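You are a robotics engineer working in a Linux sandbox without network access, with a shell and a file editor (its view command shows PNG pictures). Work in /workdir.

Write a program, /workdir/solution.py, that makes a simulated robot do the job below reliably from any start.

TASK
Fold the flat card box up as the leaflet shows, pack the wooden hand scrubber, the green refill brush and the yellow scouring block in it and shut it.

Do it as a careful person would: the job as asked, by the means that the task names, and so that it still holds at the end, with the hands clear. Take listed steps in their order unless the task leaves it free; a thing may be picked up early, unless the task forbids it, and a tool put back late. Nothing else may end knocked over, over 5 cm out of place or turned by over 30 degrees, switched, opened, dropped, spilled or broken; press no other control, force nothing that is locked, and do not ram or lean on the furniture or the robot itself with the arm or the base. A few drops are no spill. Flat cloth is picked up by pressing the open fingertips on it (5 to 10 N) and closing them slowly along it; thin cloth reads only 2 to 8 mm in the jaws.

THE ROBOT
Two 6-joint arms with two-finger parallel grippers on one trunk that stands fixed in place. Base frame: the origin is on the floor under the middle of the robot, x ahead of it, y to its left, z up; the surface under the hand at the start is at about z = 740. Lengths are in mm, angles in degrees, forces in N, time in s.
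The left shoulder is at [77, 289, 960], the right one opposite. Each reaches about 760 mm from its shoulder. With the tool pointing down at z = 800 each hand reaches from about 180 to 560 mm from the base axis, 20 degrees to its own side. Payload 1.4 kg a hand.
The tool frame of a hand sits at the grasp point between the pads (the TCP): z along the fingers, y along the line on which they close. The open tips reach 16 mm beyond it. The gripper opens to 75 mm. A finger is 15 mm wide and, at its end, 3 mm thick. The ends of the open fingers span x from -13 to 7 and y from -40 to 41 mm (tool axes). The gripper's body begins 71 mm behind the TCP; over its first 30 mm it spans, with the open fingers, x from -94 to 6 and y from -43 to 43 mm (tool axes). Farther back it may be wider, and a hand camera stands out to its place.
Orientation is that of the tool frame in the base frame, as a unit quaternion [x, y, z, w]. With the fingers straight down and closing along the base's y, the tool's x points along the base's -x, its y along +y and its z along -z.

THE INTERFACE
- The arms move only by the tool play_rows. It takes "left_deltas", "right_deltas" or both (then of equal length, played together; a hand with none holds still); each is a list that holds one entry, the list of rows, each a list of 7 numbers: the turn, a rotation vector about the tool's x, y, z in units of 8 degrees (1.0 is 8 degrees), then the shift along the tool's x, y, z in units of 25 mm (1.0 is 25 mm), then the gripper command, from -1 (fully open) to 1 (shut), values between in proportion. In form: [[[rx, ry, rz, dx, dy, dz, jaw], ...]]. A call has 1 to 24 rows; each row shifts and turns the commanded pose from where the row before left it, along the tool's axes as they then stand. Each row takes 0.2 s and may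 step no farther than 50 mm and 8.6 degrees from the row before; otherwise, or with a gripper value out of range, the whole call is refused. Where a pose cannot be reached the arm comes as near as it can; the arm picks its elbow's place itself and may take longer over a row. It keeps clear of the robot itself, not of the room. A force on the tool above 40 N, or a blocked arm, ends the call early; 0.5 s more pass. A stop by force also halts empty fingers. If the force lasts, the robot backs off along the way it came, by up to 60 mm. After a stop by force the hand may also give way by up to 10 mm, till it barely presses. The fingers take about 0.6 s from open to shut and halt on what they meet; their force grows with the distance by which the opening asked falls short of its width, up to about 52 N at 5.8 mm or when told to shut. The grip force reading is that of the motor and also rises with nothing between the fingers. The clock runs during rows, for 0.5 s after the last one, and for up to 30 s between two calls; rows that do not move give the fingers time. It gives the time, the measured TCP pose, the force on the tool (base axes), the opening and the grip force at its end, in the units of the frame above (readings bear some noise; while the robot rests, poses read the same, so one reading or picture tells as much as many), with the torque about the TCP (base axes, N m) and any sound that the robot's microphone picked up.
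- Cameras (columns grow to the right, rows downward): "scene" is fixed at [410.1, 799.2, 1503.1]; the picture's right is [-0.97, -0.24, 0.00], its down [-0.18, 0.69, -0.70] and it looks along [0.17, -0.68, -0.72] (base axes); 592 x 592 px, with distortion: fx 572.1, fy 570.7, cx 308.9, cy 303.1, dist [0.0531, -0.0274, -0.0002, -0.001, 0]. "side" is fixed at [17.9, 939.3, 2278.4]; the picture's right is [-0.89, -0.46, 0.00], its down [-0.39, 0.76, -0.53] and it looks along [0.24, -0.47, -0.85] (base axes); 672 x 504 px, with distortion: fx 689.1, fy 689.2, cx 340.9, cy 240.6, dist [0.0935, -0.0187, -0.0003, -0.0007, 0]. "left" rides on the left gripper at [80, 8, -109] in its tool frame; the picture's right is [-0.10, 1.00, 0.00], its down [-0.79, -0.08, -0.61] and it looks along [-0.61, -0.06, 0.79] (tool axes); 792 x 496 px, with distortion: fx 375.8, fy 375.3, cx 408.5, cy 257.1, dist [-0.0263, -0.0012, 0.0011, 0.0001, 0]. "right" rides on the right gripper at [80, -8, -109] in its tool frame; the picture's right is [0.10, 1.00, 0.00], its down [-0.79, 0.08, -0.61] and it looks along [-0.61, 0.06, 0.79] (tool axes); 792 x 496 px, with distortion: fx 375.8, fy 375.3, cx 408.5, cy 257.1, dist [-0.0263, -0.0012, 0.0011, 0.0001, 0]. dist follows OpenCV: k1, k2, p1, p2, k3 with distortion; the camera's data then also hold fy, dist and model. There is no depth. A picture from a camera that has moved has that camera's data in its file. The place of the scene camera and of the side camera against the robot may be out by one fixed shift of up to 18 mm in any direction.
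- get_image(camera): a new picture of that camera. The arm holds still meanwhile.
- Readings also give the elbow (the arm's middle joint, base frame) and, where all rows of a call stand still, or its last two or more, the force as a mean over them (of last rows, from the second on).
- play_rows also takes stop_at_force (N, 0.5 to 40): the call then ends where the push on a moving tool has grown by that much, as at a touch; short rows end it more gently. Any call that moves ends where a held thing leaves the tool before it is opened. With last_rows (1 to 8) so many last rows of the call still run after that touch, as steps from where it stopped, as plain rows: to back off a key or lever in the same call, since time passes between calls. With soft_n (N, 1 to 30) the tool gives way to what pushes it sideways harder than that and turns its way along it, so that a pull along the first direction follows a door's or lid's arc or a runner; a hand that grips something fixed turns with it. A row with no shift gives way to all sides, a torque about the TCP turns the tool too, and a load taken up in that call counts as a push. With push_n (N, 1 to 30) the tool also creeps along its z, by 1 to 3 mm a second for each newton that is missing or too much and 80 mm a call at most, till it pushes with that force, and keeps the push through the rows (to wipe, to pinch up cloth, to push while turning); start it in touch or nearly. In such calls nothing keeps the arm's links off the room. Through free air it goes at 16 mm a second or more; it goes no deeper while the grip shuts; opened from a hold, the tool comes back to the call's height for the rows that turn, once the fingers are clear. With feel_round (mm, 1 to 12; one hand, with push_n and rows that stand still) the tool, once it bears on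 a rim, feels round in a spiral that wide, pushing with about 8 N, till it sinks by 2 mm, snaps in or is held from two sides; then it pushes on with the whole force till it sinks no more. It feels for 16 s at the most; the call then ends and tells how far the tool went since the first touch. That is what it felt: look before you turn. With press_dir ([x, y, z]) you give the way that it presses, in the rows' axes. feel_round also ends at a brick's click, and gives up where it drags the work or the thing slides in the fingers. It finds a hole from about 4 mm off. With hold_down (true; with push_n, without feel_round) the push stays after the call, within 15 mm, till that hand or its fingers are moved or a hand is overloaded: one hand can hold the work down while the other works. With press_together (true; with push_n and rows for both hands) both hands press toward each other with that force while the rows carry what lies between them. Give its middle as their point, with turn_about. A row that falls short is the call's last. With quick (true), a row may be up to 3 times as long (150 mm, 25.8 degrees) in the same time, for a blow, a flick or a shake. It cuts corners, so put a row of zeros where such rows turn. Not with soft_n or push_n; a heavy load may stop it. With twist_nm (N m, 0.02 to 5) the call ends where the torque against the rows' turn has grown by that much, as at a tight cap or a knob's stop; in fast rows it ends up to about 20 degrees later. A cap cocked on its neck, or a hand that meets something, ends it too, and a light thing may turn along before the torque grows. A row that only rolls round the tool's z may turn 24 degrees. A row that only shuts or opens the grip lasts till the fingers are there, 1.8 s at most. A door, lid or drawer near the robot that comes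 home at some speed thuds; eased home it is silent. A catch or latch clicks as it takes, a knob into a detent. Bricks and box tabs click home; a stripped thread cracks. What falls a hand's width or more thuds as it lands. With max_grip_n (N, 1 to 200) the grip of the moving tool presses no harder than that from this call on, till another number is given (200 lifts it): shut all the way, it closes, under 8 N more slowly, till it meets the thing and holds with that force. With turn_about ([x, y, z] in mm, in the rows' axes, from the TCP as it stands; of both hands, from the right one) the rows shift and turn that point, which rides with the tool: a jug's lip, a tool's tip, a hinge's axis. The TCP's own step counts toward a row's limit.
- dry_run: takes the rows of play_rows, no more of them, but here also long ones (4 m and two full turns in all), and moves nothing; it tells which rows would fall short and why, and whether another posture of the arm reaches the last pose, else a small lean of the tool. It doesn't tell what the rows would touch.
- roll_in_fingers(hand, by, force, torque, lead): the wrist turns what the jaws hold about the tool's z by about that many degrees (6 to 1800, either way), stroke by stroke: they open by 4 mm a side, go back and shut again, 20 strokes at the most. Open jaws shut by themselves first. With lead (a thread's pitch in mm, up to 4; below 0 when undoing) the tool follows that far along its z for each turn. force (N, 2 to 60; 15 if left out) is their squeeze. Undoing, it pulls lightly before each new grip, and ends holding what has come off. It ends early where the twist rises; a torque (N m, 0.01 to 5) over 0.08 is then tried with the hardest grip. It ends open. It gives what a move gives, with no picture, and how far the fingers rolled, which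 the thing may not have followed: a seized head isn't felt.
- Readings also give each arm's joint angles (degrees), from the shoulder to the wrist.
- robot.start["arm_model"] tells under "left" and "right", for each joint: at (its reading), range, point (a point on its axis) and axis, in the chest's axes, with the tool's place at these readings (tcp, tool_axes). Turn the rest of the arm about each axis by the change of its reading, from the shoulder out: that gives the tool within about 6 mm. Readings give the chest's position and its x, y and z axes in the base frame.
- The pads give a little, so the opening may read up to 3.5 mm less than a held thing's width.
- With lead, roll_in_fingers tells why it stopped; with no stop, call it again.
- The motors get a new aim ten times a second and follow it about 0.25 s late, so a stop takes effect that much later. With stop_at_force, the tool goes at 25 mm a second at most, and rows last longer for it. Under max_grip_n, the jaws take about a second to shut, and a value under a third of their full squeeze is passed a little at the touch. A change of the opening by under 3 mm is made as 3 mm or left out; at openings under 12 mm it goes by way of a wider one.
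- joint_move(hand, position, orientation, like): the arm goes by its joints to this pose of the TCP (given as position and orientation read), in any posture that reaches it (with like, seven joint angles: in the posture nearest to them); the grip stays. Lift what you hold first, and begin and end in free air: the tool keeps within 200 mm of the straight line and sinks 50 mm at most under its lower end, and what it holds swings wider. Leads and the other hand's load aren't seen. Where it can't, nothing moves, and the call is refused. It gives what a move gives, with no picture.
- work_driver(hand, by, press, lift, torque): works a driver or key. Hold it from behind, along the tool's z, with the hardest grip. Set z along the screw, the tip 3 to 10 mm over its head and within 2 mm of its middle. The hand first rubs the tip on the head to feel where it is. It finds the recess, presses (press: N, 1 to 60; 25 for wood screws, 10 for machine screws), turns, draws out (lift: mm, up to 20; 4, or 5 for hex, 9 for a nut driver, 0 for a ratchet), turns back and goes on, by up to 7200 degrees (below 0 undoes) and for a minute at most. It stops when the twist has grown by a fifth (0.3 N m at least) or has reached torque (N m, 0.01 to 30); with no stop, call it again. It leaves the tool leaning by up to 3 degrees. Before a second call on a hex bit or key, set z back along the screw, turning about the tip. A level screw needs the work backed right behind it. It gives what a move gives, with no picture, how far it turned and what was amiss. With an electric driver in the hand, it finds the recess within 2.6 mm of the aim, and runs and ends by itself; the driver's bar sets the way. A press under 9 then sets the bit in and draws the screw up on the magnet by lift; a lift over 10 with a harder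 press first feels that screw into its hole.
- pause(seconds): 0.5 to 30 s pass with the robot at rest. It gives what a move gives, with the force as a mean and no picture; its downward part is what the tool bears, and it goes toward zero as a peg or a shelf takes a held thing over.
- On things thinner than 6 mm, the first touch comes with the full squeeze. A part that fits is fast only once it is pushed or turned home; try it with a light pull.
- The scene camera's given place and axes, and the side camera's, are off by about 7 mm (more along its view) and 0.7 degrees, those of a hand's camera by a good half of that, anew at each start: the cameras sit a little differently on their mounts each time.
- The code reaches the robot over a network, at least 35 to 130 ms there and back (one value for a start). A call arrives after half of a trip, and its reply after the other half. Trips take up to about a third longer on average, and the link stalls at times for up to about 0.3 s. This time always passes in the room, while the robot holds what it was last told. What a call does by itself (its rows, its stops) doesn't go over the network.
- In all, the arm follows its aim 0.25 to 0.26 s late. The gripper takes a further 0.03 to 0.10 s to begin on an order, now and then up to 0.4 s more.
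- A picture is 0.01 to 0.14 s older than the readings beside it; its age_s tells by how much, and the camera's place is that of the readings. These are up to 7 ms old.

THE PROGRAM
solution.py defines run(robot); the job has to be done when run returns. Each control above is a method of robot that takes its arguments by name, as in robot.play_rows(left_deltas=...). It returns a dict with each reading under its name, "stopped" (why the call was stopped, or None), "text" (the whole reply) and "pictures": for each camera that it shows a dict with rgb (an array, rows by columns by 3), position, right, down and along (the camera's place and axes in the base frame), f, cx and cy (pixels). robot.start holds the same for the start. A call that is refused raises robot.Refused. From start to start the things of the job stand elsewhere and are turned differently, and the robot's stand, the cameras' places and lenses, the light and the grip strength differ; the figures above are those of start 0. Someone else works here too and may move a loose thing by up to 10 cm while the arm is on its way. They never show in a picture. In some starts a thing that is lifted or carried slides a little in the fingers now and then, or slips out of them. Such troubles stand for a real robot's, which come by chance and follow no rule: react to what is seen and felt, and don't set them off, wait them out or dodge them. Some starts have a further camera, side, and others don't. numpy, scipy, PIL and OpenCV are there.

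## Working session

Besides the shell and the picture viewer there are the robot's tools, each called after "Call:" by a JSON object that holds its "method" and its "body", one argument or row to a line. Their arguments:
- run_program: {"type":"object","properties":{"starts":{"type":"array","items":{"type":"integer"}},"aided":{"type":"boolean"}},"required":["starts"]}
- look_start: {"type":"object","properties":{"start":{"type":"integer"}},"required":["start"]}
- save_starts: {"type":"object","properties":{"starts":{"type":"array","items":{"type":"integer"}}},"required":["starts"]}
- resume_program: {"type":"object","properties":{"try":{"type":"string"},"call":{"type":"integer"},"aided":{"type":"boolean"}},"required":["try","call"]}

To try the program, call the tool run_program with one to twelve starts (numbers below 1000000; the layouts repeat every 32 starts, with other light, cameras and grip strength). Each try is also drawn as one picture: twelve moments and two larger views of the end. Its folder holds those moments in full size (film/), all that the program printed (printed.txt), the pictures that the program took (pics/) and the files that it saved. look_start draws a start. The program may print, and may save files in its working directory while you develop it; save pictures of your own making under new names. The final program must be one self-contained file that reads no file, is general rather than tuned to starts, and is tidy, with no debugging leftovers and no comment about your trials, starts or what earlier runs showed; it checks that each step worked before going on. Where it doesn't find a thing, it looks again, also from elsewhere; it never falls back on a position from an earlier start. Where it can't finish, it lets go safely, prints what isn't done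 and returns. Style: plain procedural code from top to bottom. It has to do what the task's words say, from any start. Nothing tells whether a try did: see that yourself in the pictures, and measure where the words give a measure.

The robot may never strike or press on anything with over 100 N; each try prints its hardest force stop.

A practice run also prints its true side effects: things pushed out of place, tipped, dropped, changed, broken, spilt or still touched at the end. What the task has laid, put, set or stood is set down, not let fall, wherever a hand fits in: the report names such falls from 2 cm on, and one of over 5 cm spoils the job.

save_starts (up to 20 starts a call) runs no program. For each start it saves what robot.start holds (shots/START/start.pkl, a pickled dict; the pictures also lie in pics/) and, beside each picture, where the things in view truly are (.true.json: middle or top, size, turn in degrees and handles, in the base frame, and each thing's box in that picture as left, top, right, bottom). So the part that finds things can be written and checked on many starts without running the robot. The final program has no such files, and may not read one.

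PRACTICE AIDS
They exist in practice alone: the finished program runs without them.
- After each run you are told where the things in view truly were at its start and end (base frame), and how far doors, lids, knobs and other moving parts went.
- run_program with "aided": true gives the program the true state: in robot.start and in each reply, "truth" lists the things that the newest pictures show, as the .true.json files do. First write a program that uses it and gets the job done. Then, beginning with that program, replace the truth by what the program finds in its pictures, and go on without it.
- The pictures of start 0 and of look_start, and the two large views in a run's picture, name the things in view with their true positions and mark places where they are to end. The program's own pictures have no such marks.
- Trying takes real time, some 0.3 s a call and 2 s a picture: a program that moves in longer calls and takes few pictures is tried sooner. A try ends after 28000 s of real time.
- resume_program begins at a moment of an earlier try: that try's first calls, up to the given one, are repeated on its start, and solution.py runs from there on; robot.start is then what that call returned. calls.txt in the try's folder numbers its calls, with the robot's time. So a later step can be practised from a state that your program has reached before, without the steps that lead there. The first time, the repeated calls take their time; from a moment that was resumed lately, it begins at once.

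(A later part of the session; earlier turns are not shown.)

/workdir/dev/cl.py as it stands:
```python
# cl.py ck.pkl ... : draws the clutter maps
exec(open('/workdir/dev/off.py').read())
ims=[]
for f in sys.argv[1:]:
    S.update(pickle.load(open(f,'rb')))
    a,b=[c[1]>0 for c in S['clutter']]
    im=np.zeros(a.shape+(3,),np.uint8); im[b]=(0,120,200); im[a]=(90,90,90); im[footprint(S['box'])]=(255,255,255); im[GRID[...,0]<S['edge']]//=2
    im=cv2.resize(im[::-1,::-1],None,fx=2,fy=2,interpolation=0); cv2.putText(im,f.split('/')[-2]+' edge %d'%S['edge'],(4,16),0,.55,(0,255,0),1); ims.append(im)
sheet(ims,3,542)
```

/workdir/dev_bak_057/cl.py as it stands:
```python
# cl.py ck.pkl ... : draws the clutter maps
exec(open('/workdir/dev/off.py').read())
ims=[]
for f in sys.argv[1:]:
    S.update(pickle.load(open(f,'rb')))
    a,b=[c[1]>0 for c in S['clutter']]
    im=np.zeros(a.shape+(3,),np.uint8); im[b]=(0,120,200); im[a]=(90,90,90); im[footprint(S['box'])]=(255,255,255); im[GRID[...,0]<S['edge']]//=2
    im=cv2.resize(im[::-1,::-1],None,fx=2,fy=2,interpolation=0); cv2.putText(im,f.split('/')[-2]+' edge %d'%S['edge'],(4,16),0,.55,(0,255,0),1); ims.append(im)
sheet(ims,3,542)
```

```bash
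cd /workdir/dev; cat g_see.py h_start.py
```

```text
# ---------------------------------------------------------------- pictures

def camera_pose(picture):
    T = shift(picture['position'])
    T[:3, :3] = Rotation.from_matrix(np.transpose([picture[axis] for axis in ('right', 'down', 'along')])).as_matrix()
    return T


def pixels(view, X, pose=None):
    """Where points appear in a view."""
    X = apply(inv(view['pose'] if pose is None else pose), X)
    x, y = np.moveaxis(np.clip(X[..., :2] / np.maximum(X[..., 2:], 1), -2, 2), -1, 0)
    k1, k2, p1, p2, k3 = view.get('dist', [0] * 5)
    r2 = np.minimum(x * x + y * y, 2)
    gain = 1 + r2 * (k1 + r2 * (k2 + r2 * k3))
    return vec(view['f'] * (x * gain + 2 * p1 * x * y + p2 * (r2 + 2 * x * x)) + view['cx'],
               view.get('fy', view['f']) * (y * gain + 2 * p2 * x * y + p1 * (r2 + 2 * y * y)) + view['cy'])


def sample(image, at):
    return map_coordinates(image, [at[..., 1], at[..., 0]], order=1)


def make_view(picture, pose):
    """Adds the brightness, two colour measures that shade leaves alone, and where no arm is in the way."""
    red, green, blue = np.moveaxis(np.log(cv2.GaussianBlur(picture['rgb'].astype(np.float32), (0, 0), .9) + 8), -1, 0)
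    view = dict(picture, pose=pose, light=green, warm=red - green, tone=green - .45 * red - .55 * blue)
    view['open'] = np.pad(np.ones(np.array(red.shape) - 6, np.float32), 3)
    for h in HANDS:
        middles, radii = arm_balls(h, S[h]['q'], opening(h))
        for X, at, r in zip(apply(inv(pose), middles), pixels(view, middles), radii):
            if X[2] > r + 30 and norm(X[:2]) < 1.6 * X[2]:
                cv2.circle(view['open'], at.astype(int).tolist(), int(view['f'] * (r + 6) / X[2]) + 2, 0, -1)
    return view


def take_picture(camera):
    reply = S['robot'].get_image(camera=camera)
    listen(reply)
    return reply['pictures'][camera]


def take_view(h):
    picture = take_picture(h)
    return dict(make_view(picture, true_pose(h) @ S[h]['mount']), hand=h, q=S[h]['q'])


def peak(strength, offsets):
    """For each row, the place and the height of its highest hump."""
    top = strength.max(1)
    weights = np.maximum(strength - .6 * top[:, None], 0) * (np.abs(offsets - offsets[strength.argmax(1), None]) < 3)
    return weights @ offsets / (weights.sum(1) + 1e-9), top


def robust_step(J, miss, scale, sigma, prior, spread):
    """The step that best takes out these misses and the priors' misses, heedless of outliers, with its covariance."""
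    step = np.zeros(len(prior))
    for widen in (3, 2, 1.4, 1, 1, 1):
        weights = 1 / (1 + ((miss - J @ step) / (scale * widen))**2)**2 / sigma**2
        covariance = inv(J.T @ (J * weights[:, None]) + np.diag(spread**-2.))
        step = covariance @ (J.T @ (weights * miss) + prior / spread**2)
    return step, covariance


# ---------------------------------------------------------------- finding the box in pictures

WIDE = (20, 14, 10, 7, 5, 4, 4)  # pixels searched for an edge, round by round


def panel_model(name):
    """The planes that bound a panel, and points with their directions along its rim."""
    corners = np.c_[PANELS[name][3], np.zeros(len(PANELS[name][3]))]
    planes, points, ways = [(0, 0, 1, -CARD), (0, 0, -1, 0)], [], []
    for a, b in zip(corners, np.roll(corners, -1, 0)):
        way = (b - a) / norm(b - a)
        planes.append((way[1], -way[0], 0, way[0] * a[1] - way[1] * a[0]))
        for X in a + np.arange(4, norm(b - a) - 3, 7)[:, None] * way:
            on_tab = X[1] < -187 and 33 < abs(X[0]) < 74
            if not on_tab:
                points.append(X)
                ways.append(way)
    return np.array(planes, float), np.array(points), np.array(ways)


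MODELS = {name: panel_model(name) for name in PANELS}


def cast(eye, targets, poses):
    """How far along the way from the eye to each target the box is met (1 at the target), and its normal there."""
    depth, normals = np.full(len(targets), np.inf), np.zeros((len(targets), 3))
    for name, T in poses.items():
        planes = MODELS[name][0] @ inv(T)
        rate = (targets - eye) @ planes[:, :3].T + 1e-9
        t = -(planes[:, :3] @ eye + planes[:, 3]) / rate
        enter = np.where(rate < 0, t, 0)
        near = enter.max(1)
        met = (near < np.where(rate > 0, t, np.inf).min(1)) & (near < depth)
        depth[met], normals[met] = near[met], planes[enter[met].argmax(1), :3]
    return depth, normals


def box_edges(view, box, names=PANELS):
    """Points of the box's edges that a view should show: their panel, place on the blank, place in the room, the way
    across the edge (outward on the silhouette), and whether they are on the silhouette."""
    poses, eye = panel_poses(box), view['pose'][:3, 3]
    rims = [(name, z) for name in names for z in (0, CARD / 2, CARD)]
    panel = np.concatenate([[list(PANELS).index(name)] * len(MODELS[name][1]) for name, _ in rims])
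    flat = np.vstack([MODELS[name][1] + z * UP for name, z in rims])
    X = np.vstack([apply(poses[name], MODELS[name][1] + z * UP) for name, z in rims])
    across = np.cross(X - eye, np.vstack([MODELS[name][2] @ poses[name][:3, :3].T for name, _ in rims]))
    steep = norm(across) / norm(X - eye) > .25
    across /= norm(across)[:, None]
    shown = steep & (sample(view['open'], pixels(view, X)) > .99)
    panel, flat, X, across = panel[shown], flat[shown], X[shown], across[shown]
    depth, normals = cast(eye, (X + np.multiply.outer([-4, -.4, .4, 4], across)).reshape(-1, 3), poses)
    met, normals = np.isfinite(depth).reshape(4, -1), normals.reshape(4, -1, 3)
    behind = (np.minimum(depth, 9).reshape(4, -1) - 1) * norm(X - eye)
    middle = flat[:, 2] == CARD / 2
    on_table = eye[0] + (X[:, 0] - eye[0]) * (eye[2] - TABLE) / np.maximum(eye[2] - X[:, 2], 1) > S['edge'] + 5
    outer = ~middle & on_table & (met[0] == met[1]) & (met[2] == met[3]) & (met[1] != met[2])
    inner = middle & met.all(0) & (np.abs(behind[1:3].min(0)) < 5) & ((normals[0] * normals[3]).sum(1) < .8)
    across[met[3]] *= -1
    return [part[outer | inner] for part in (panel, flat, X, across, outer)]


def edge_profiles(view, X, across, outer, reach):
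    """The edges' pixels and normals, offsets along these, and how strong an edge there is at each (1 is plain)."""
    at = pixels(view, X)
    normal = pixels(view, X + across) - at
    normal /= norm(normal)[:, None]
    offsets = np.arange(-reach - 2, reach + 2.1, .5)
    grid = at[:, None] + offsets[:, None] * normal[:, None] + np.multiply.outer([-2, 0, 2], normal[:, None, ::-1] * [1, -1])
    tone, light, free = (sample(view[key], grid).mean(0) for key in ('tone', 'light', 'open'))
    strength = np.where(outer[:, None], (tone[:, :-8] - tone[:, 8:]) / .06, np.abs(light[:, :-8] - light[:, 8:]) / .2)
    return at, normal, offsets[4:-4], strength * (np.minimum(free[:, :-8], free[:, 8:]) > .99)


def fit_box(views, box, spreads, camera_spread=(1.5, .3), reaches=(14, 10, 7, 5, 4, 4)):
    """Adjusts the named values of the box's state, each within its spread, and the cameras' poses to the pictures.
    Gives the state, the cameras' poses, the covariance and, for each view, which silhouette points were found."""
    keys, prior = list(spreads), np.array([box[key] for key in spreads], float)
    n, about = len(keys), np.array([0, 0, 150.])
    spread = np.r_[list(spreads.values()), np.tile(np.repeat(camera_spread, 3), len(views))]
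    x = np.zeros(len(spread))
    for reach in reaches:
        varied = {**box, **dict(zip(keys, (prior + x[:n] + np.eye(n + 1, n, -1) * .1).T))}
        poses = np.stack([np.broadcast_to(T, (n + 1, 4, 4)) for T in panel_poses(varied).values()], 1)
        rows, found = [], []
        for i, view in enumerate(views):
            own = slice(n + 6 * i, n + 6 * i + 6)
            cameras = [view['pose'] @ nudge(x[own] + step, about) for step in np.eye(7, 6, -1) * .1]
            view = dict(view, pose=cameras[0])
            panel, flat, X, across, outer = box_edges(view, {**box, **dict(zip(keys, prior + x[:n]))})
            at, normal, offsets, strength = edge_profiles(view, X, across, outer, reach)
            miss, top = peak(strength * (1 - .3 * (offsets / reach)**2), offsets)
            J = np.zeros((len(X), len(x)))
            moved = np.einsum('knij,nj->kni', poses[1:, panel, :3], np.c_[flat, np.ones(len(X))])
            J[:, :n] = ((pixels(view, moved) - at) * normal).sum(-1).T * 10
            J[:, own] = ((pixels(view, X, np.array(cameras[1:])) - at) * normal).sum(-1).T * 10
            rows.append((J[top > .5], miss[top > .5], np.where(outer, 1, 2.5)[top > .5]))
            found.append(((top > .5) & (np.abs(miss) < 2))[outer])
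        J, miss, loose = join(*rows)
        step, covariance = robust_step(J, miss, max(reach / 3, 1.5) * np.sqrt(loose), 1.5 * loose, -x, spread)
        x += step
    cameras = [view['pose'] @ nudge(x[n + 6 * i:n + 6 * i + 6], about) for i, view in enumerate(views)]
    return {**box, **dict(zip(keys, prior + x[:n]))}, cameras, covariance, found


def with_angles(box, names, angles):
    """The state with these creases at one angle, or at one each."""
    return {**box, **dict(zip(names, np.broadcast_to(angles, len(names))))}


def scan_angles(views, box, names, angles):
    """The state, of those with the creases at these angles, in which their panels' edges stand out best."""
    moving = [name for name, (parent, *_) in PANELS.items() if name in names or parent in names or 'tip' in names]
    scores = np.zeros(len(angles))
    for i, angle in enumerate(angles):
        for view in views:
            _, _, X, across, outer = box_edges(view, with_angles(box, names, angle), moving)
            scores[i] += (np.minimum(edge_profiles(view, X, across, outer, 3)[3].max(1, initial=0), 1.2) - .45).sum()
    return with_angles(box, names, angles[scores.argmax()])


def locate_box(views, box, shifts, turns):
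    """The state, of those shifted and turned by so much, whose silhouette parts card from table best."""
    probes = []
    for view in views:
        eye, poses = view['pose'][:3, 3], panel_poses(box)
        X = apply(blank_pose(box), np.mgrid[-210:211:15, -250:381:15, 3:4].reshape(3, -1).T)
        met = np.isfinite(cast(eye, X, poses)[0]).reshape(29, -1).astype(np.uint8)
        band = cv2.morphologyEx(met, cv2.MORPH_GRADIENT, np.ones((5, 5))).ravel() > 0
        probes.append((apply(inv(blank_pose(box)), X[band]), met.ravel()[band] * 2. - 1))

    def score(P):
        total = 0
        for view, (X, sign) in zip(views, probes):
            at = pixels(view, apply(blank_pose(dict(zip(PLACE, P.T))), X))
            tone, free = sample(view['tone'], at), sample(view['open'], at) * (sample(view['light'], at) > 3.7)
            level = (tone * free).sum(1, keepdims=True) / (free.sum(1, keepdims=True) + 1)
            total = total + (np.clip(tone - level, -.04, .04) * free) @ sign
        return total

    steps = np.arange(-shifts, shifts + 1, 25)
    grid = vec(*np.meshgrid(steps, steps, np.arange(-turns, turns + 1, 10))).reshape(-1, 3) + [box['x'], box['y'], box['yaw']]
    scores = np.concatenate([score(part) for part in np.array_split(grid, len(grid) // 500 + 1)])
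    best, _ = max((search(score, P - [25, 25, 10], P + [25, 25, 10]) for P in grid[np.argsort(-scores)[:3]]), key=lambda r: r[1])
    return {**box, 'x': best[0], 'y': best[1], 'yaw': wrap(best[2])}


# ---------------------------------------------------------------- learning the hands' errors and the room

FINGER_OUTLINE = np.array([(10.43, 65.19, -67.67), (8.59, 44.35, -12.76), (8.06, 39.81, 15.39), (6.82, 37.48, 15.48),
                           (-4.24, 37.41, 15.2), (-38.49, 37.6, -28.85)])  # open jaws, tool frame
FINGER_SPANS = [(.35, .9, 8), (.1, .92, 8), (.35, .65, 2), (.2, .8, 4), (.05, .6, 8)]
CAL_SPREAD = np.array([.6, .6, .6, 3, 2, 3, 12, 12, 8, 1.5, 1.5, 1.5])
CAL_VIEWS = [  # point of the blank; the camera's lean ahead, lean to its own side, roll and distance
    ((0, 60), (-10, 30, 0, 330)), ((-40, -40), (10, 5, -60, 220)), ((40, 120), (-35, 15, 50, 220)),
    ((0, 60), (0, 55, 40, 380)), ((0, 140), (20, 35, -20, 230)), ((40, -30), (-25, -15, 10, 220)),
    ((0, 40), (-35, 40, -50, 270))]


def fit_mount(view, mount):
    """The camera's pose in the tool frame, from the open fingers' outline, and the share of that which was found."""
    ways = np.repeat(np.diff(FINGER_OUTLINE, axis=0), [n for *_, n in FINGER_SPANS], 0)
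    X = np.vstack([np.linspace(a + (b - a) * t0, a + (b - a) * t1, n)
                   for a, b, (t0, t1, n) in zip(FINGER_OUTLINE, FINGER_OUTLINE[1:], FINGER_SPANS)])
    sign = np.repeat([1, -1], len(X))
    X, ways = np.vstack([X, X * [1, -1, 1]]), np.vstack([ways, ways * [1, -1, 1]])
    grey, x = cv2.GaussianBlur(view['rgb'].mean(2), (0, 0), .7), np.zeros(6)
    for reach in (30, 15, 8, 5, 3, 3):
        poses = np.array([nudge(x + step, mount[:3, 3]) @ mount for step in np.eye(7, 6, -1) * .1])
        at, *moved = pixels(view, X, poses)
        normal = (pixels(view, X + ways / 100, poses[0]) - at)[:, ::-1] * [-1, 1]
        normal *= (sign / norm(normal))[:, None]
        offsets = np.arange(-reach - 1.5, reach + 1.6, .25)
        level = sample(grey, at[:, None] + offsets[:, None] * normal[:, None])
        inside, outside = level[:, :-12], level[:, 12:]
        miss, top = peak((outside - inside) * (inside < np.maximum(60, .6 * outside)), offsets[6:-6])
        J = ((np.array(moved) - at) * normal).sum(-1).T * 10
        x += robust_step(J[top > 18], miss[top > 18], max(reach / 3, 1), .5, -x, np.repeat([10, .5], 3))[0]
    return np.mean((top > 18) & (np.abs(miss) < .7)), nudge(x, mount[:3, 3]) @ mount


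def find_blank(views):
    """The flat blank's state, wherever it lies, and the number of its outline's points that were found."""
    def found(box):
        return sum(fit_box([view], locate_box([view], box, 50, 10), {}, (15, 3), WIDE)[3][0].sum() for view in views)

    flat = dict.fromkeys(['tip', *list(PANELS)[1:]], 0.)
    boxes = [locate_box(views, dict(flat, x=430, y=100, yaw=yaw), 275, 40) for yaw in (0, 90, 180, -90)]
    return max(((box, found(box)) for box in boxes), key=lambda pair: pair[1])


def viewpoint(h, points, wanted, other=None):
    """Joint angles that show the camera these points, as near as can be to the wanted leans, roll and distance."""
    points = np.reshape(points, (-1, 3))
    wanted = np.r_[np.multiply(wanted, [1, SIDE[h], SIDE[h], 1]), 20]

    def poses(P):
        return shift(points.mean(0)) @ leaning(P) @ shift(vec(0, 0, -P[..., 3])) @ ry(P[..., 4]) @ shift(-S[h]['mount'][:3, 3])

    def score(P):
        q, X = joints(h, poses(P)), apply(inv(poses(P) @ S[h]['mount']), points)
        across, down = np.abs(X[..., 0] / X[..., 2]), X[..., 1] / X[..., 2]
        beside_fingers = across - .1 - .7 * down
        shown = np.clip(np.min([.98 - across, down + .64, .28 - down, beside_fingers], 0) / .05, -1, 1).mean(1)
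        return (3 * merit(q, clearance(h, q, 75, other=other), 50) + 10 * shown
                - (((P - wanted) / (30, 30, 60, 80, 10))**2).sum(1))

    return joints(h, poses(search(score, wanted - [45, 45, 130, 20, 12], wanted + [45, 45, 130, 150, 12])[0]))


def fit_arms(sightings):
    """Fits both arms' errors and the blank's place to sightings of hand, joints, camera pose over the blank and its
    covariance. Gives the sightings' misses in standard deviations."""
    noise, about = np.diag(np.repeat([1.2, .35], 3)**2), shift([0, 0, 150])

    def misses(x):
        B, cal, rows = blank_pose(dict(zip(PLACE, x[24:]))), dict(left=x[:12], right=x[12:24]), []
        for h, q, camera, covariance in sightings:
            D = inv(B @ camera @ about) @ true_pose(h, q, cal[h]) @ S[h]['mount'] @ about
            rows.append(np.linalg.solve(np.linalg.cholesky(covariance + noise), np.r_[D[:3, 3], turn_of(D)]))
        return np.array(rows)

    x = np.r_[S['left']['cal'], S['right']['cal'], [S['box'][key] for key in PLACE]]
    x = least_squares(lambda x: np.r_[misses(x).ravel(), x[:24] / np.tile(CAL_SPREAD, 2)], x, loss='soft_l1').x
    S['left']['cal'], S['right']['cal'] = x[:12], x[12:24]
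    S['box'].update(zip(PLACE, x[24:]))
    return np.abs(misses(x)).max(1)


def calibrate():
    """Looks at the flat blank from many postures. Gives the views, or None if they disagree."""
    sightings, views, best = [], [], {h: 0 for h in HANDS}
    for h, series in (('left', CAL_VIEWS[:3]), ('right', CAL_VIEWS), ('left', CAL_VIEWS[3:])):
        park(OTHER[h])
        for point, wanted in series:
            travel(h, viewpoint(h, apply(blank_pose(), [*point, 0]), wanted), 75)
            view = take_view(h)
            share, mount = fit_mount(view, inv(read_pose(h)) @ camera_pose(view))
            if share > best[h]:
                best[h], S[h]['mount'] = share, mount
            fits = [fit_box([view], box, {}, (15, 3), WIDE) for box in (S['box'], locate_box([view], S['box'], 100, 30))]
            box, (camera,), covariance, (found,) = max(fits, key=lambda fit: fit[3][0].sum())
            debug('  cal view', h, found.sum(), len(found), np.sqrt(np.diag(covariance)), 'mount', round(share, 2))
            if found.sum() > max(40, .6 * len(found)):
                sightings.append((h, view['q'], inv(blank_pose(box)) @ camera, covariance))
                views.append(view)
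                misses = fit_arms(sightings)
    enough = all(sum(view['hand'] == h for view in views) >= 4 for h in HANDS)
    debug('cal', S['left']['cal'], S['right']['cal'], len(views), misses)
    if enough and (misses > 4).sum() < 3:
        return [dict(view, pose=blank_pose() @ camera) for view, (_, _, camera, _), miss in zip(views, sightings, misses) if miss < 4]


def footprint(box, names=PANELS):
    """The cells of the grid over which these panels are."""
    cells = np.zeros(GRID.shape[:2], np.uint8)
    for name, T in panel_poses(box).items():
        if name in names:
            corners = apply(T, [(*corner, 0) for corner in PANELS[name][3]])
            cv2.fillConvexPoly(cells, cell_of(corners)[:, ::-1].round().astype(np.int32), 1)
    return cells > 0


def survey(views):
    """Maps the table's near edge and how far each place is from anything but bare table."""
    blank = footprint(S['box'])
    near = distance_transform_edt(~blank) * 5
    bare = np.zeros(blank.shape, bool)
    for view in views:
        at = pixels(view, GRID)
        warm = sample(view['warm'], at)
        shown = (sample(view['open'], at) > .99) & (sample(view['light'], at) > 3.5) & (norm(GRID - view['pose'][:3, 3]) < 2.7 * (view['pose'][2, 3] - TABLE))
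        ring = shown & (near > 15) & (near < 70)
        if ring.sum() > 100:
            bare |= shown & (np.abs(warm - np.percentile(warm[ring], 70) + .02) < .11)
    bare = binary_opening(binary_closing(bare | blank, iterations=1), iterations=3)
    wood = (bare & (near > 20)).sum(1) * 5
    S['edge'] = GRID[np.argmax(wood > 200), 0, 0]
    bare |= GRID[..., 0] < S['edge'] + 25
    low = np.min([norm(GRID - S[name][:3, 3]) for name in ITEMS], 0) < 140
    S['clutter'] = [(height, np.maximum(distance_transform_edt(free) * 5 - 5, 0)) for height, free in ((26, bare), (60, bare | low))]


def start_up(robot):
    S.update(robot=robot, attempt=0, clicks=0, clutter=[], edge=0, loose=set(), unsure=[], seated=False, packed={})
    for h in HANDS:
        S[h] = dict(cal=np.zeros(12), load=np.zeros(6), gap=75)
    read(robot.start)
    pictures = robot.start['pictures']
    for h in HANDS:
        S[h].update(command=S[h]['q'], mount=inv(read_pose(h)) @ camera_pose(pictures[h]))
    views = [make_view(pictures[camera], camera_pose(pictures[camera])) for camera in ('scene', 'left')]
    for _ in range(3):
        S['box'], found = find_blank(views)
        debug('blank', found, [round(S['box'][key]) for key in PLACE])
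        views = found > 120 and calibrate()
        if views:
            break
        for h in HANDS:
            travel(h, viewpoint(h, (430, 100 * SIDE[h], TABLE), (-10, 25, 0, 380), other_arm(h)))
        scene = take_picture('scene')
        views = [make_view(scene, camera_pose(scene)), take_view('left'), take_view('right')]
    else:
        raise Setback('the flat box was not found')
    new = []
    for name in ITEMS:
        new += find_item(name, new)
    scene = take_picture('scene')
    survey(views + new + [make_view(scene, camera_pose(scene))])
```

```bash
cd /workdir/dev; OPENBLAS_NUM_THREADS=1 python3 cl.py ../runs/057_start{5,0,9,1,12}/ck_3.pkl; cat i_items.py; cat mock.py; grep -n "place\|PRINT\|==" ../runs/057_start5/log.txt | tail -40
```

```text
# ---------------------------------------------------------------- finding the things to pack

def prism(length, width, bottom, top):
    """The corners of a block, or points round a disc where length and width are the same."""
    a = np.arange(0, 360, 20)
    plan = vec(cosd(a), sind(a)) if length == width else np.array([(1, 1), (1, -1), (-1, -1), (-1, 1)])
    return np.vstack([np.c_[plan * [length / 2, width / 2], np.full(len(plan), z)] for z in (bottom, top)])


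ITEMS = {  # width, the part that stands out in a picture, place and turn in the box
    'yellow scouring block': (45, prism(75, 45, 0, 20), (-41, 4), 90),
    'green refill brush': (49, prism(48, 48, 0, 20), (26, 33), 0),
    'wooden hand scrubber': (32, prism(70, 24, 14, 20), (35, -20), 0)}


def patches(view, name, floor):
    """The pixels and the middle of each patch of about a thing's size that is dark like the scrubber's bristles,
    or yellow-green like the other two things."""
    shown = view['open'] > .99
    if 'scrubber' in name:
        light = np.where(shown, view['light'], np.median(view['light'][shown]))
        contrast = (cv2.medianBlur((light * 45).astype(np.uint8), 151) / 45 - light) / .4
    else:
        contrast = (view['tone'] - np.median(view['tone'][shown])) / .15
    places = GRID[(norm(GRID - [430, 0, TABLE]) < 470) & (GRID[..., 0] < 760)]
    at = pixels(view, places + (floor - TABLE + 12) * UP)
    for level in (.65, 1, 1.4):
        marks = binary_opening(binary_fill_holes((contrast > level) & shown), iterations=2)
        labels = cv2.connectedComponents(marks.astype(np.uint8))[1]
        on_table = map_coordinates(labels, [at[..., 1], at[..., 0]], order=0)
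        areas = np.bincount(on_table) * 25 / np.ptp(ITEMS[name][1][:, :2], axis=0).prod()
        for label in np.flatnonzero((areas > .45) & (areas < 2.4)):
            yield *np.nonzero(labels == label), places[on_table == label, :2].mean(0)


def spot_item(view, name, floor=TABLE + 4):
    """How well the best patch of a view has the thing's shape, and the thing's pose there."""
    corners, best = ITEMS[name][1], (0, None)
    for rows, columns, (x, y) in patches(view, name, floor):
        origin = np.array([columns.min(), rows.min()]) - 30
        patch = np.zeros((np.ptp(rows) + 60, np.ptp(columns) + 60), np.uint8)
        patch[rows - origin[1], columns - origin[0]] = 1

        def poses(P):
            return shift(vec(P[..., 0], P[..., 1], floor)) @ rz(P[..., 2])

        def overlap(outline):
            hull = cv2.convexHull(((outline - origin) * 16).astype(np.int32))
            drawn = cv2.fillConvexPoly(0 * patch, hull, 1, shift=4)
            return np.count_nonzero(drawn & patch) / np.count_nonzero(drawn | patch)

        P, share = search(lambda P: np.array([overlap(outline) for outline in pixels(view, apply(poses(P), corners))]),
                          (x - 8, y - 8, -100), (x + 8, y + 8, 100))
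        whole = sample(view['open'], pixels(view, apply(poses(P), corners * 1.1))).min() > .99
        best = max(best, (share if whole else min(share, .75), poses(P)), key=first)
    return best


def find_item(name, views=()):
    """Finds a thing in these views, or else in new ones: of whatever looked like it, and of more and more of the
    table. Gives the new views."""
    places = [(S[name][:3, 3], (-15, 10, 0, 290))] if name in S else []
    places += [((440, -170, TABLE), (-15, 10, roll, 440)) for roll in (0, 70)]
    places += [((x, y, TABLE), (-15, 15, roll, 400)) for x, y, roll in ((580, -150, 0), (300, -200, -50), (430, 150, 0))]
    new, seen = [], []
    while True:
        share, pose = max((spot_item(view, name) for view in new[-1:] or views), key=first, default=(0, None))
        debug('spot', name, round(share, 2), share and pose[:2, 3])
        if share > .8:
            S[name] = pose
            return new
        if share > .45 and len(seen) < 4 and all(norm(pose[:3, 3] - place) > 30 for place in seen):
            seen.append(pose[:3, 3])
            places.insert(0, (seen[-1], (-15, 10, 0, 330)))
        if not places:
            raise Setback(f'the {name} was not found')
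        travel('right', viewpoint('right', *places.pop(0), other_arm('right')), 0)
        new.append(take_view('right'))
import sys,pickle,os,numpy as np
from scipy.spatial.transform import Rotation as Rot
class Mock:
    class Refused(Exception): pass
    def __init__(s,n,g):
        s.g=g; s.start=pickle.load(open(f'/workdir/shots/{n}/start.pkl','rb')); s.r=dict(s.start); s.n=0; s.rows=0
        from vlib import truth
        s.T=list(truth(n).values()); s.start['truth']=s.T; s.c={}
        for h in g['HANDS']:
            s.c[h]=g['shift'](s.r[h+'_position']); s.c[h][:3,:3]=Rot.from_quat(s.r[h+'_orientation']).as_matrix()
        s.q={h:g['ik'](h,s.c[h]) for h in s.c}
    def play_rows(s,**k):
        g=s.g; s.r=dict(s.r); s.n+=1; s.r['stopped']=None
        for h in s.c:
            for row in k.get(h+'_deltas',[[]])[0]:
                row=np.array(row); s.rows+=1; assert np.linalg.norm(row[3:6])<=2 and np.linalg.norm(row[:3])*8<=8.6 and abs(row[6])<=1
                s.c[h]=s.c[h]@g['shift'](row[3:6]*25)@g['turn'](row[:3]*8); q=g['ik'](h,s.c[h])
                if g['margin'](q)<0.01: print('MOCK: limit',h,q.round())
                s.q[h]=np.clip(s.q[h],q-g['FRICTION'],q+g['FRICTION']); s.r[h+'_finger_gap']=(1-row[6])*37.5
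            T=g['fk'](h,s.q[h])
            s.r[h+'_position']=list(T[:3,3]);s.r[h+'_orientation']=list(Rot.from_matrix(T[:3,:3]).as_quat());s.r[h+'_joint angles']=list(np.insert(s.q[h],2,0))
        return s.r
    def mock_sync(s,S):
        for h in s.c: s.c[h]=s.g['fk'](h,S[h]['command']); s.q[h]=S[h]['q']
        s.start=s.play_rows()
    def joint_move(s,**k): return s.r
    def pause(s,seconds): return s.r
    def get_image(s,camera): return dict(pictures=s.start['pictures'],truth=s.T)
if __name__=='__main__':
    os.makedirs('/tmp/mock',exist_ok=True); os.chdir('/tmp/mock'); os.system('rm -f s*.png'); g={}; exec(open('/workdir/solution.py').read(),g); m=Mock(int(sys.argv[1]),g); g['run'](m); print('calls',m.n,'rows',m.rows)
138:PRINT the front wall is out of reach
140:  in place front wall -4.11
141:  place [380 200 -24] -5.68
142:  place [420 200 -16] -4.18
143:  place [460 200 -24] -4.12
144:PRINT the front wall is out of reach
146:  in place front wall -4.24
147:  place [420 200 -16] -4.2
148:  place [460 200 -24] -4.16
149:PRINT the front wall is out of reach
151:  in place front wall -4.16
152:  place [380 200 -24] -5.68
153:  place [420 200 -16] -4.19
154:  place [460 200 -24] -3.98
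160:PRINT the front wall is out of reach
162:  in place front wall -4.13
163:  place [380 200 -24] -5.68
164:  place [420 200 -16] -4.25
165:  place [460 200 -24] -4.12
166:PRINT the front wall is out of reach
168:  in place front wall -4.19
169:  place [380 200 -24] -5.68
170:  place [420 200 -16] -4.29
171:  place [460 200 -24] -4.19
172:PRINT the front wall is out of reach
174:  in place front wall -4.16
175:  place [380 200 -24] -5.68
176:  place [420 200 -16] -4.15
177:  place [460 200 -24] -4.13
178:PRINT the front wall is out of reach
180:  in place front wall -4.14
181:  place [420 200 -16] -4.17
182:  place [460 200 -24] -4.1
183:PRINT the front wall is out of reach
185:  in place front wall -4.1
186:  place [380 200 -24] -5.68
187:  place [420 200 -16] -4.16
188:  place [460 200 -24] -4.02
189:PRINT the front wall is out of reach
191:PRINT the front wall could not be folded. Not done: rolling the front wall, folding the back wall, folding the wings in, laying the tray down, folding the flap in, packing, shutting the lid
```

View /tmp/a.png

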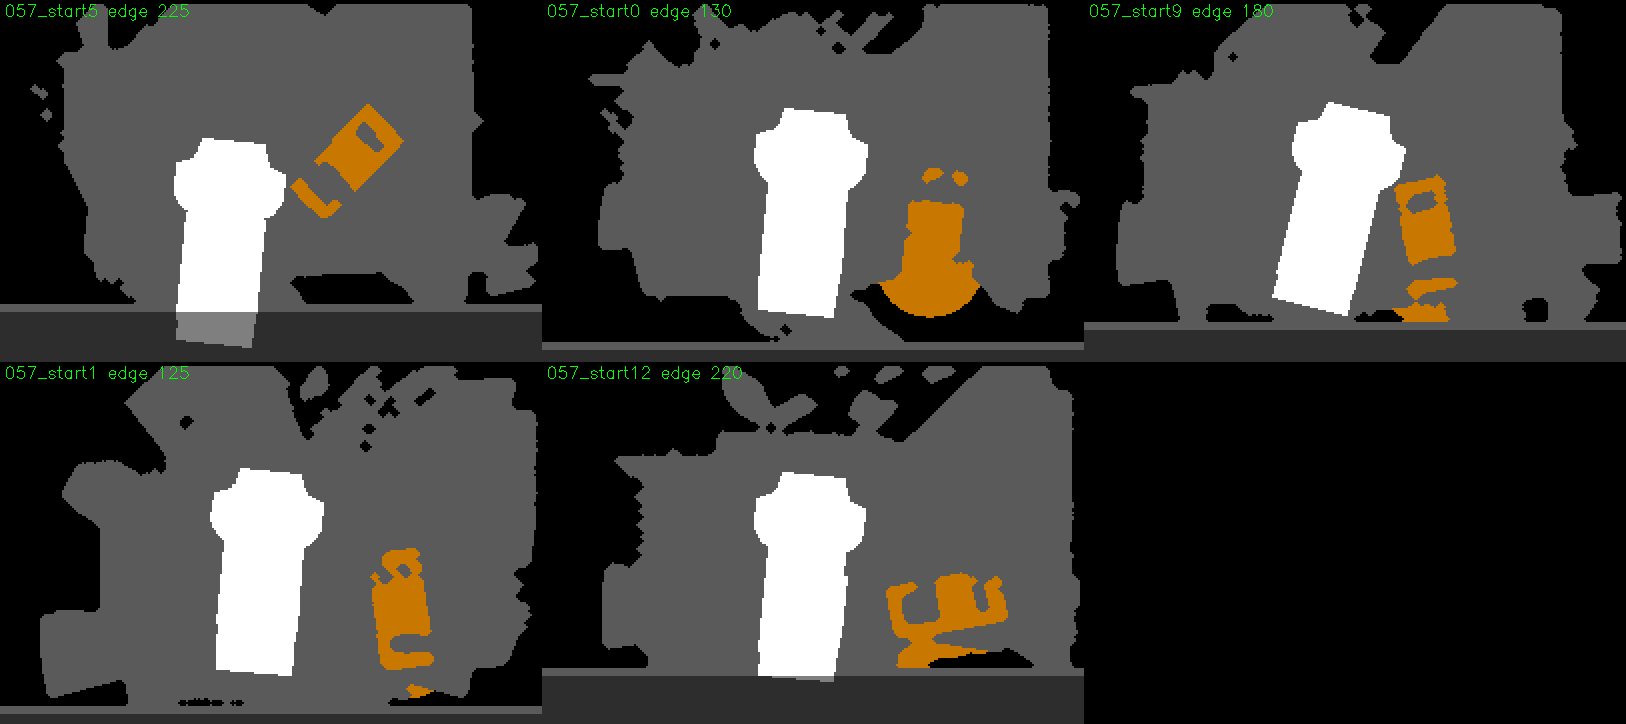

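```bash
cd /workdir/runs; for s in 12 9 1; do echo "--- $s"; awk '/== front wall/{p=1} p' 057_start$s/log.txt | grep -v "glance\|place" | cut -c1-170 | head -${N:-48}; done
```

```text
--- 12
== front wall 0 right [ 9.5  2.6 -0.6 13.7] -0.29
    holds tip [ 3.9 57.   7.1] F [-3.  6. 27.]
    table tip [  11.3 -192.7   -0.2] F [-2. -1.  7.]
    bears tip [  11.3 -188.2   -0. ] F [ -5. -12.   2.]
    pried err [ 0.7 -1.1  0.8] LB=87 WT=6 tip [  13.  -183.6   68.5] F [ 5.  2. -1.]
    k1 2N gap 0 tip [  15.5 -175.8   33.2] F [ 3. -7. -0.]
    k2 3N gap 0 err [-0.1 -0.4  0.8] LB=87 FW=38 WT=24 IW=8 tip [  13.9 -138.2   68.2] F [ 6. -2. -1.]
    k3 2N gap 36 tip [  13.  -108.9   80.8] F [ 7.  0. -1.]
    k4 2N gap 66 tip [ 14.9 -89.9  76.6] F [-5. -2.  2.]
    k5 4N gap 72 err [-0.3  0.1  0.8] LB=87 FW=91 WT=35 IW=12 tip [ 15.  -71.9  62.2] F [ 1. -3.  4.]
    k6 5N gap 62 tip [ 14.8 -61.6  52. ] F [-5. -4.  3.]
    k7 5N gap 48 tip [ 15.3 -57.8  45.4] F [-4. -5.  4.]
    k8 6N gap 39 tip [ 15.1 -60.2  37.6] F [-7. -7.  7.]
    k9 8N gap 28 err [-0.6  0.1  0.9] RS=91 LB=87 FW=91 WT=98 IW=44 tip [ 15.  -65.5  31.5] F [ 0. -5. 13.]
    down 27 tip [ 14.9 -68.5  10.4] F [ 6.  3. 10.]
    down 22 tip [ 13.7 -67.8  10.9] F [-5. -2. 13.]
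    down 26 tip [ 13.1 -66.1   4.8] F [-2. -2. 11.]
    down 20 tip [ 13.5 -68.4   5.8] F [ 3. -0.  8.]
    squeezed gap 8.7 err [-0.9  0.8  0.9] RS=91 RF=90 LB=87 FW=90 WT=70 IW=110 tip [ 12.7 -75.4   6.1] F [ 4.  0. -3.]
    strip 10 gap 12.8 tip [ 13.9 -73.8  27.4] F [ 2.  0. 14.]
    strip 20 gap 13.6 err [-1.2  1.   0.8] RS=91 LB=87 FW=90 WT=71 IW=102 tip [ 14.4 -73.   22.1] F [ 0. -1. 21.]
    down 27 tip [ 13.8 -70.9   4.6] F [ 4.  2. 13.]
    down 22 tip [ 14.2 -69.5   5.8] F [ 6.  2. 10.]
  ODD None stopped in row 4 (right hand): the held thing left the tool; the commanded pose is now the measured one []
    squeezed gap 8.4 err [-1.9  1.6  0.8] RS=90 RF=90 LB=87 FW=90 WT=73 IW=107 tip [ 13.2 -76.5   5.2] F [-1. -2. -1.]
    strip 10 gap 9.0 tip [ 12.  -78.6  23.7] F [-4. -1. 14.]
  ODD click, click None []
    strip 20 gap 9.0 err [-2.3  2.4  0.7] RS=90 RF=90 LB=87 FW=90 WT=80 IW=101 tip [ 12.3 -77.2  24.8] F [ 1. -0. 24.]
  #43 look 0.96 at 387 90 16 err [ 6.6 -1.9 -0.1] LS=90 RS=90 LF=91 RF=92(90) LB=90(87) RB=92 FW=90 WT=84(79) IW=96(100)
CHECKPOINT 4 818.4 real 1046 cpu 62
  route [386.7  89.9  16.4] [390 110 -35] [ 0.5 -1.  -0.7] [68. 72. 80. 90. 89. 84. 81. 78. 75. 73. 72. 71.]
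  carry left right side [30.   0.   0.1  0.1] 4 -0.0
 [0N 2.0] [0N 2.0] [1N 2.0] [1N 2.0]    led tip [95.8 -0.4 31.4] F [ 8.  1. -1.]
  #45 look 0.92 at 388 112 -36 err [ 4.4 -2.4 -0.2] LS=90 RS=90 LF=91 RF=92(90) LB=90(87) RB=92 FW=90 WT=84(79) IW=96(100)
== back wall 0 left left side [ 30.  -40.8  50.8   0.7] -0.25
 [1N 2.0] [2N 2.0] [2N 2.0] [1N 2.0] [0N 2.0] [1N 2.0] [1N 2.0]    led tip [-96.1  64.7  46.5] F [-1. -0. -0.]
  #47 look 0.86 at 386 112 -36 err [ 3.9 -1.1 -0.2  0.3] LS=90 RS=90 LF=91 RF=92(90) LB=90(87) RB=92 FW=90 WT=84(79) IW=96(100) BW=33
CHECKPOINT 5 931.7 real 1185 cpu 71
  route [385.9 112.4 -35.6] [ 290  110 -100] [ 0.5 -1.  -0.7] [74. 69. 65. 61. 59. 57. 56. 56. 56. 56. 41. 25.]
  carry left left side [30.   1.1 17.2  0.9] 4 -0.02
 [1N 2.0] [1N 2.0] [1N 2.0] [1N 2.0]    led tip [-97.4  28.9  69. ] F [-2. -0.  3.]
  #49 look 0.92 at 297 112 -99 err [5.  0.3 0.2 0.5] LS=90 RS=90 LF=91 RF=92(90) LB=90(87) RB=92 FW=90 WT=84(79) IW=96(100) BW=33
== left lid wing 160 left [   8.1   -3.3    0.3 -209.5   36.5] -0.66
    holds tip [ 16.3 165.4   6.4] F [ 6.  0. 27.]
    table tip [-141.7  211.9    0.4] F [-0.  3.  8.]
    bears tip [-139.8  211.6    1.1] F [-12.  -6.   2.]
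    pried err [ 2.  -1.2 -0.8  0.2] LB=87 WT=79 IW=100 LW=17 tip [-157.6  206.7   29.7] F [-0.  4. -1.]
    table tip [-143.6  210.4    4.8] F [ 2. -9.  7.]
--- 9
== front wall 0 right [ 8.2  9.3 -0.2 -4.4] -0.31
    holds tip [ 0.9 58.5  7.2] F [-2.  5. 28.]
    table tip [  -1.6 -192.3    0.7] F [-1. -1. 13.]
    bears tip [  -7.5 -191.5   -0.3] F [ -4. -17.   3.]
    pried err [7.8 1.9 0.4] LF=89 RF=82 LB=86 WT=13 tip [  -5.3 -181.6   69.8] F [3. 4. 0.]
    k1 1N gap 0 tip [  -3.1 -171.    31.9] F [ 3. -1. -1.]
    k2 2N gap 0 err [7.8 2.9 0.5] LF=89 RF=82 LB=86 FW=32 WT=33 IW=9 tip [  -3.9 -139.8   67.7] F [ 2. -3. -2.]
    k3 1N gap 36 tip [  -4.3 -106.7   82.1] F [-4. -4.  1.]
    k4 1N gap 66 tip [ -2.  -86.9  74.7] F [2. 3. 0.]
    k5 2N gap 72 err [7.7 3.2 0.5] RS=86 LF=90 RF=92 LB=86 FW=90 WT=37 IW=11 tip [ -5.3 -71.7  61.6] F [-3. -6.  4.]
    k6 2N gap 62 tip [ -5.  -61.8  52.5] F [-3. -7.  3.]
    k7 4N gap 48 tip [ -4.8 -58.3  44.5] F [-3. -9.  6.]
    k8 6N gap 38 tip [ -5.5 -61.1  36.2] F [ 0. -5.  9.]
  ODD None stopped in row 7 (right hand): the held thing left the tool; the commanded pose is now the measured one []
    k9 8N gap 27 err [7.4 3.3 0.6] LS=90 LF=91 RF=91 LB=86 FW=90 WT=98 IW=43 tip [ -5.7 -67.1  33.5] F [-1. -5. 12.]
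  ODD None stopped in row 3 (right hand): the held thing left the tool; the commanded pose is now the measured one []
    down 27 tip [ -2.4 -68.2  13.6] F [3. 5. 7.]
    down 22 tip [ -2.1 -69.6  13.9] F [-2. -3. 16.]
  ODD None stopped in row 2 (right hand): the force on the tool passed its limit at 44 N (the readings are from after the stop); the commanded pose is now the measured on
      ['<lambda>', 'work', 'fold_front', 'seat_tabs', 'follow'] (array([ -5.4,  38.9, 114.3,  26.9,  65.4,  36. ]), [0.5, 1.7, 4.2]) (array([51. , 66.9, 50.3, 60.5, 97. ,
PRINT the right arm was held up
  #43 look 0.05 at 424 224 -46 err [144.3 170.1 -43.7] LS=88 RS=92 LF=85(90) RF=80(90) LB=91 RB=99 FW=58(90) WT=0(71) IW=0(109) BW=0(-69) LID=0(-8)
  #44 look 0.12 at 356 151 -2 err [156.5  94.9  10.8] LS=86(90) RS=90 LF=83(90) RF=83(90) LB=91(86) RB=95(92) FW=79(90) WT=84(71) IW=96(109) BW=0(-72) LID=0(4) LW=0(3)
  #45 look 0.03 at 279 135 -6 err [-35.3 220.  -82.2] LS=90 RS=87(90) LF=87(90) RF=80(90) LB=91(86) RB=96(92) FW=44(90) WT=53(69) IW=19(111) BW=0(-38)
PRINT the box is not to be seen as it should be. Not done: rolling the front wall, folding the back wall, folding the wings in, laying the tray down, folding the flap in,
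--- 1
== front wall 0 right [ 7.9  0.  -0.2  0. ] -0.29
    holds tip [ 9.6 53.6  3.6] F [-3.  5. 27.]
    table tip [   0.2 -192.2   -1.1] F [ 0. -0. 10.]
    bears tip [  -1.7 -191.8   -1.2] F [ -6. -14.   4.]
    pried err [-5.3  2.8  0.2] LB=89 RB=89 FW=4 WT=29 tip [  -2.2 -184.    67.1] F [ 5.  3. -0.]
    k1 2N gap 0 tip [   0.3 -169.1   34.6] F [-1. -0. -3.]
    k2 2N gap 0 err [-5.7  3.6  0.3] LB=89 RB=89 FW=22 WT=52 IW=6 tip [  -1.5 -141.3   65.9] F [-1. -3. -3.]
    k3 1N gap 36 tip [   0.1 -108.6   81.1] F [-6. -4.  1.]
    k4 2N gap 66 tip [  0.2 -95.1  73.8] F [ 1. -5.  4.]
    k5 10N gap 73 err [-6.   3.7  0.4] LB=89 RB=89 FW=18 WT=45 tip [   0.4 -103.    42.9] F [  1. -16.   8.]
PRINT the right hand is far off its path
  #45 look 0.87 at 392 87 -0 err [-2.4 -1.8  0. ] LS=84(87) RS=94 LF=83(86) RF=90 LB=96(89) RB=90 FW=15 WT=34(30) IW=-1
== front wall 0 right [ 8.  -0.1 -0.2 -0.1] -0.22
    holds tip [-13.1  58.2   5.3] F [-2.  4. 28.]
    k1 1N gap 0 tip [  -0.7 -154.2   49.8] F [-1. -1. -4.]
    k2 1N gap 0 err [-4.5  1.9  0.3] LS=87 RS=90 LF=86 LB=89 FW=40 WT=46 IW=4 tip [  -0.7 -121.3   74.7] F [ 2. -2. -3.]
    k3 1N gap 36 tip [ -1.8 -92.2  76.9] F [-5. -5.  2.]
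    k4 4N gap 66 tip [ -0.6 -87.6  63.2] F [ 4. -7.  8.]
    k5 12N gap 70 err [-4.6  1.9  0.2] LS=87 RS=90 LF=86 LB=89 FW=27 WT=39 tip [ -0.  -99.6  49.8] F [ -3. -16.  10.]
PRINT the right hand is far off its path
  #50 look 0.75 at 394 86 -0 err [-2.5 -1.2  0.1] LS=84(87) RS=94 LF=81(86) RF=86 LB=98(89) RB=91 FW=0(20) WT=54(30) IW=12(1)
== front wall 0 right [ 8.1  0.1 -0.1  0.1] -0.23
    holds tip [-3.3 57.6  6.8] F [-3.  7. 26.]
    k1 1N gap 0 tip [  -2.8 -133.5   58. ] F [-2. -2. -3.]
    k2 1N gap 0 err [-5.6 -0.4 -0. ] LS=87 RS=90 LF=86 RF=89 LB=89 FW=57 WT=45 IW=4 tip [  0.  -99.1  74. ] F [-0. -3. -0.]
    k3 0N gap 36 tip [  2.6 -72.7  69.6] F [-2.  0.  3.]
    k4 1N gap 66 tip [  3.4 -65.9  53.4] F [-5. -1.  3.]
    k5 2N gap 70 err [-5.6  0.2  0. ] LS=87 RS=90 LF=92 RF=90 LB=89 FW=90 WT=59 IW=8 tip [  1.  -61.9  48. ] F [2. 1. 4.]
    k6 2N gap 61 tip [  2.6 -63.4  52. ] F [-4. -2.  4.]
    k7 2N gap 47 tip [  1.2 -56.8  42.8] F [-2. -3.  4.]
    k8 4N gap 38 tip [  1.7 -59.4  37.3] F [-5. -7.  7.]
    k9 6N gap 26 err [-5.8  0.9  0.2] LS=90 RS=90 LF=90 RF=90 LB=89 FW=90 WT=98 IW=44 tip [  0.6 -64.7  31.6] F [ 2. -2. 11.]
    down 27 tip [  0.3 -67.6  12.1] F [-0.  0. 10.]
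    down 22 tip [ -0.4 -68.9  12.6] F [ 1.  1. 18.]
    down 26 tip [ -0.9 -66.9   3.6] F [-2. -2. 11.]
    down 20 tip [  0.8 -70.    5. ] F [1. 1. 6.]
    squeezed gap 8.5 err [-6.1  1.7  0.2] LS=89 RS=90 LF=90 RF=90 LB=89 FW=90 WT=70 IW=110 tip [ -1.3 -75.3   4.9] F [-0. -1. -4.]
    strip 10 gap 11.5 tip [  1.5 -76.1  29.1] F [ 2.  1. 14.]
    strip 20 gap 12.2 err [-6.1  2.3  0.2] LS=88 RS=90 LF=90 RF=90 LB=89 FW=90 WT=70 IW=106 tip [  1.5 -75.   22.3] F [-1. -0. 18.]
    down 27 tip [ -3.  -76.7   4. ] F [ 0. -3. 14.]
    down 22 tip [ -2.7 -74.1   5.2] F [-5. -6.  5.]
    squeezed gap 8.5 err [-6.2  2.5  0.1] LS=88 RS=90 LF=90 RF=90 LB=89 FW=90 WT=70 IW=110 tip [ -5.3 -76.1   4.6] F [ 1. -1. -0.]
    strip 10 gap 12.6 tip [ -0.6 -76.6  29. ] F [-0. -0. 13.]
    strip 20 gap 13.7 err [-6.3  2.9  0.1] LS=88 RS=90 LF=90 RF=90 LB=89 FW=90 WT=72 IW=101 tip [ -0.2 -75.5  22.3] F [ 0.  1. 22.]
  ODD None stopped in row 4 (right hand): the force on the tool passed its limit at 40 N (the readings are from after the stop); the commanded pose is now the measured on
      ['<lambda>', 'work', 'fold_front', 'seat_tabs', 'follow'] (array([  9.1,  35.9, 121.5,  10.2,  67.8,  63. ]), [-0.3, 2.4, 5.0]) (array([39.6, 61.4, 62.3, 55.5, 89.9
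PRINT the right arm was held up
  ODD None stopped in row 4 (right hand): the held thing left the tool; the commanded pose is now the measured one []
```

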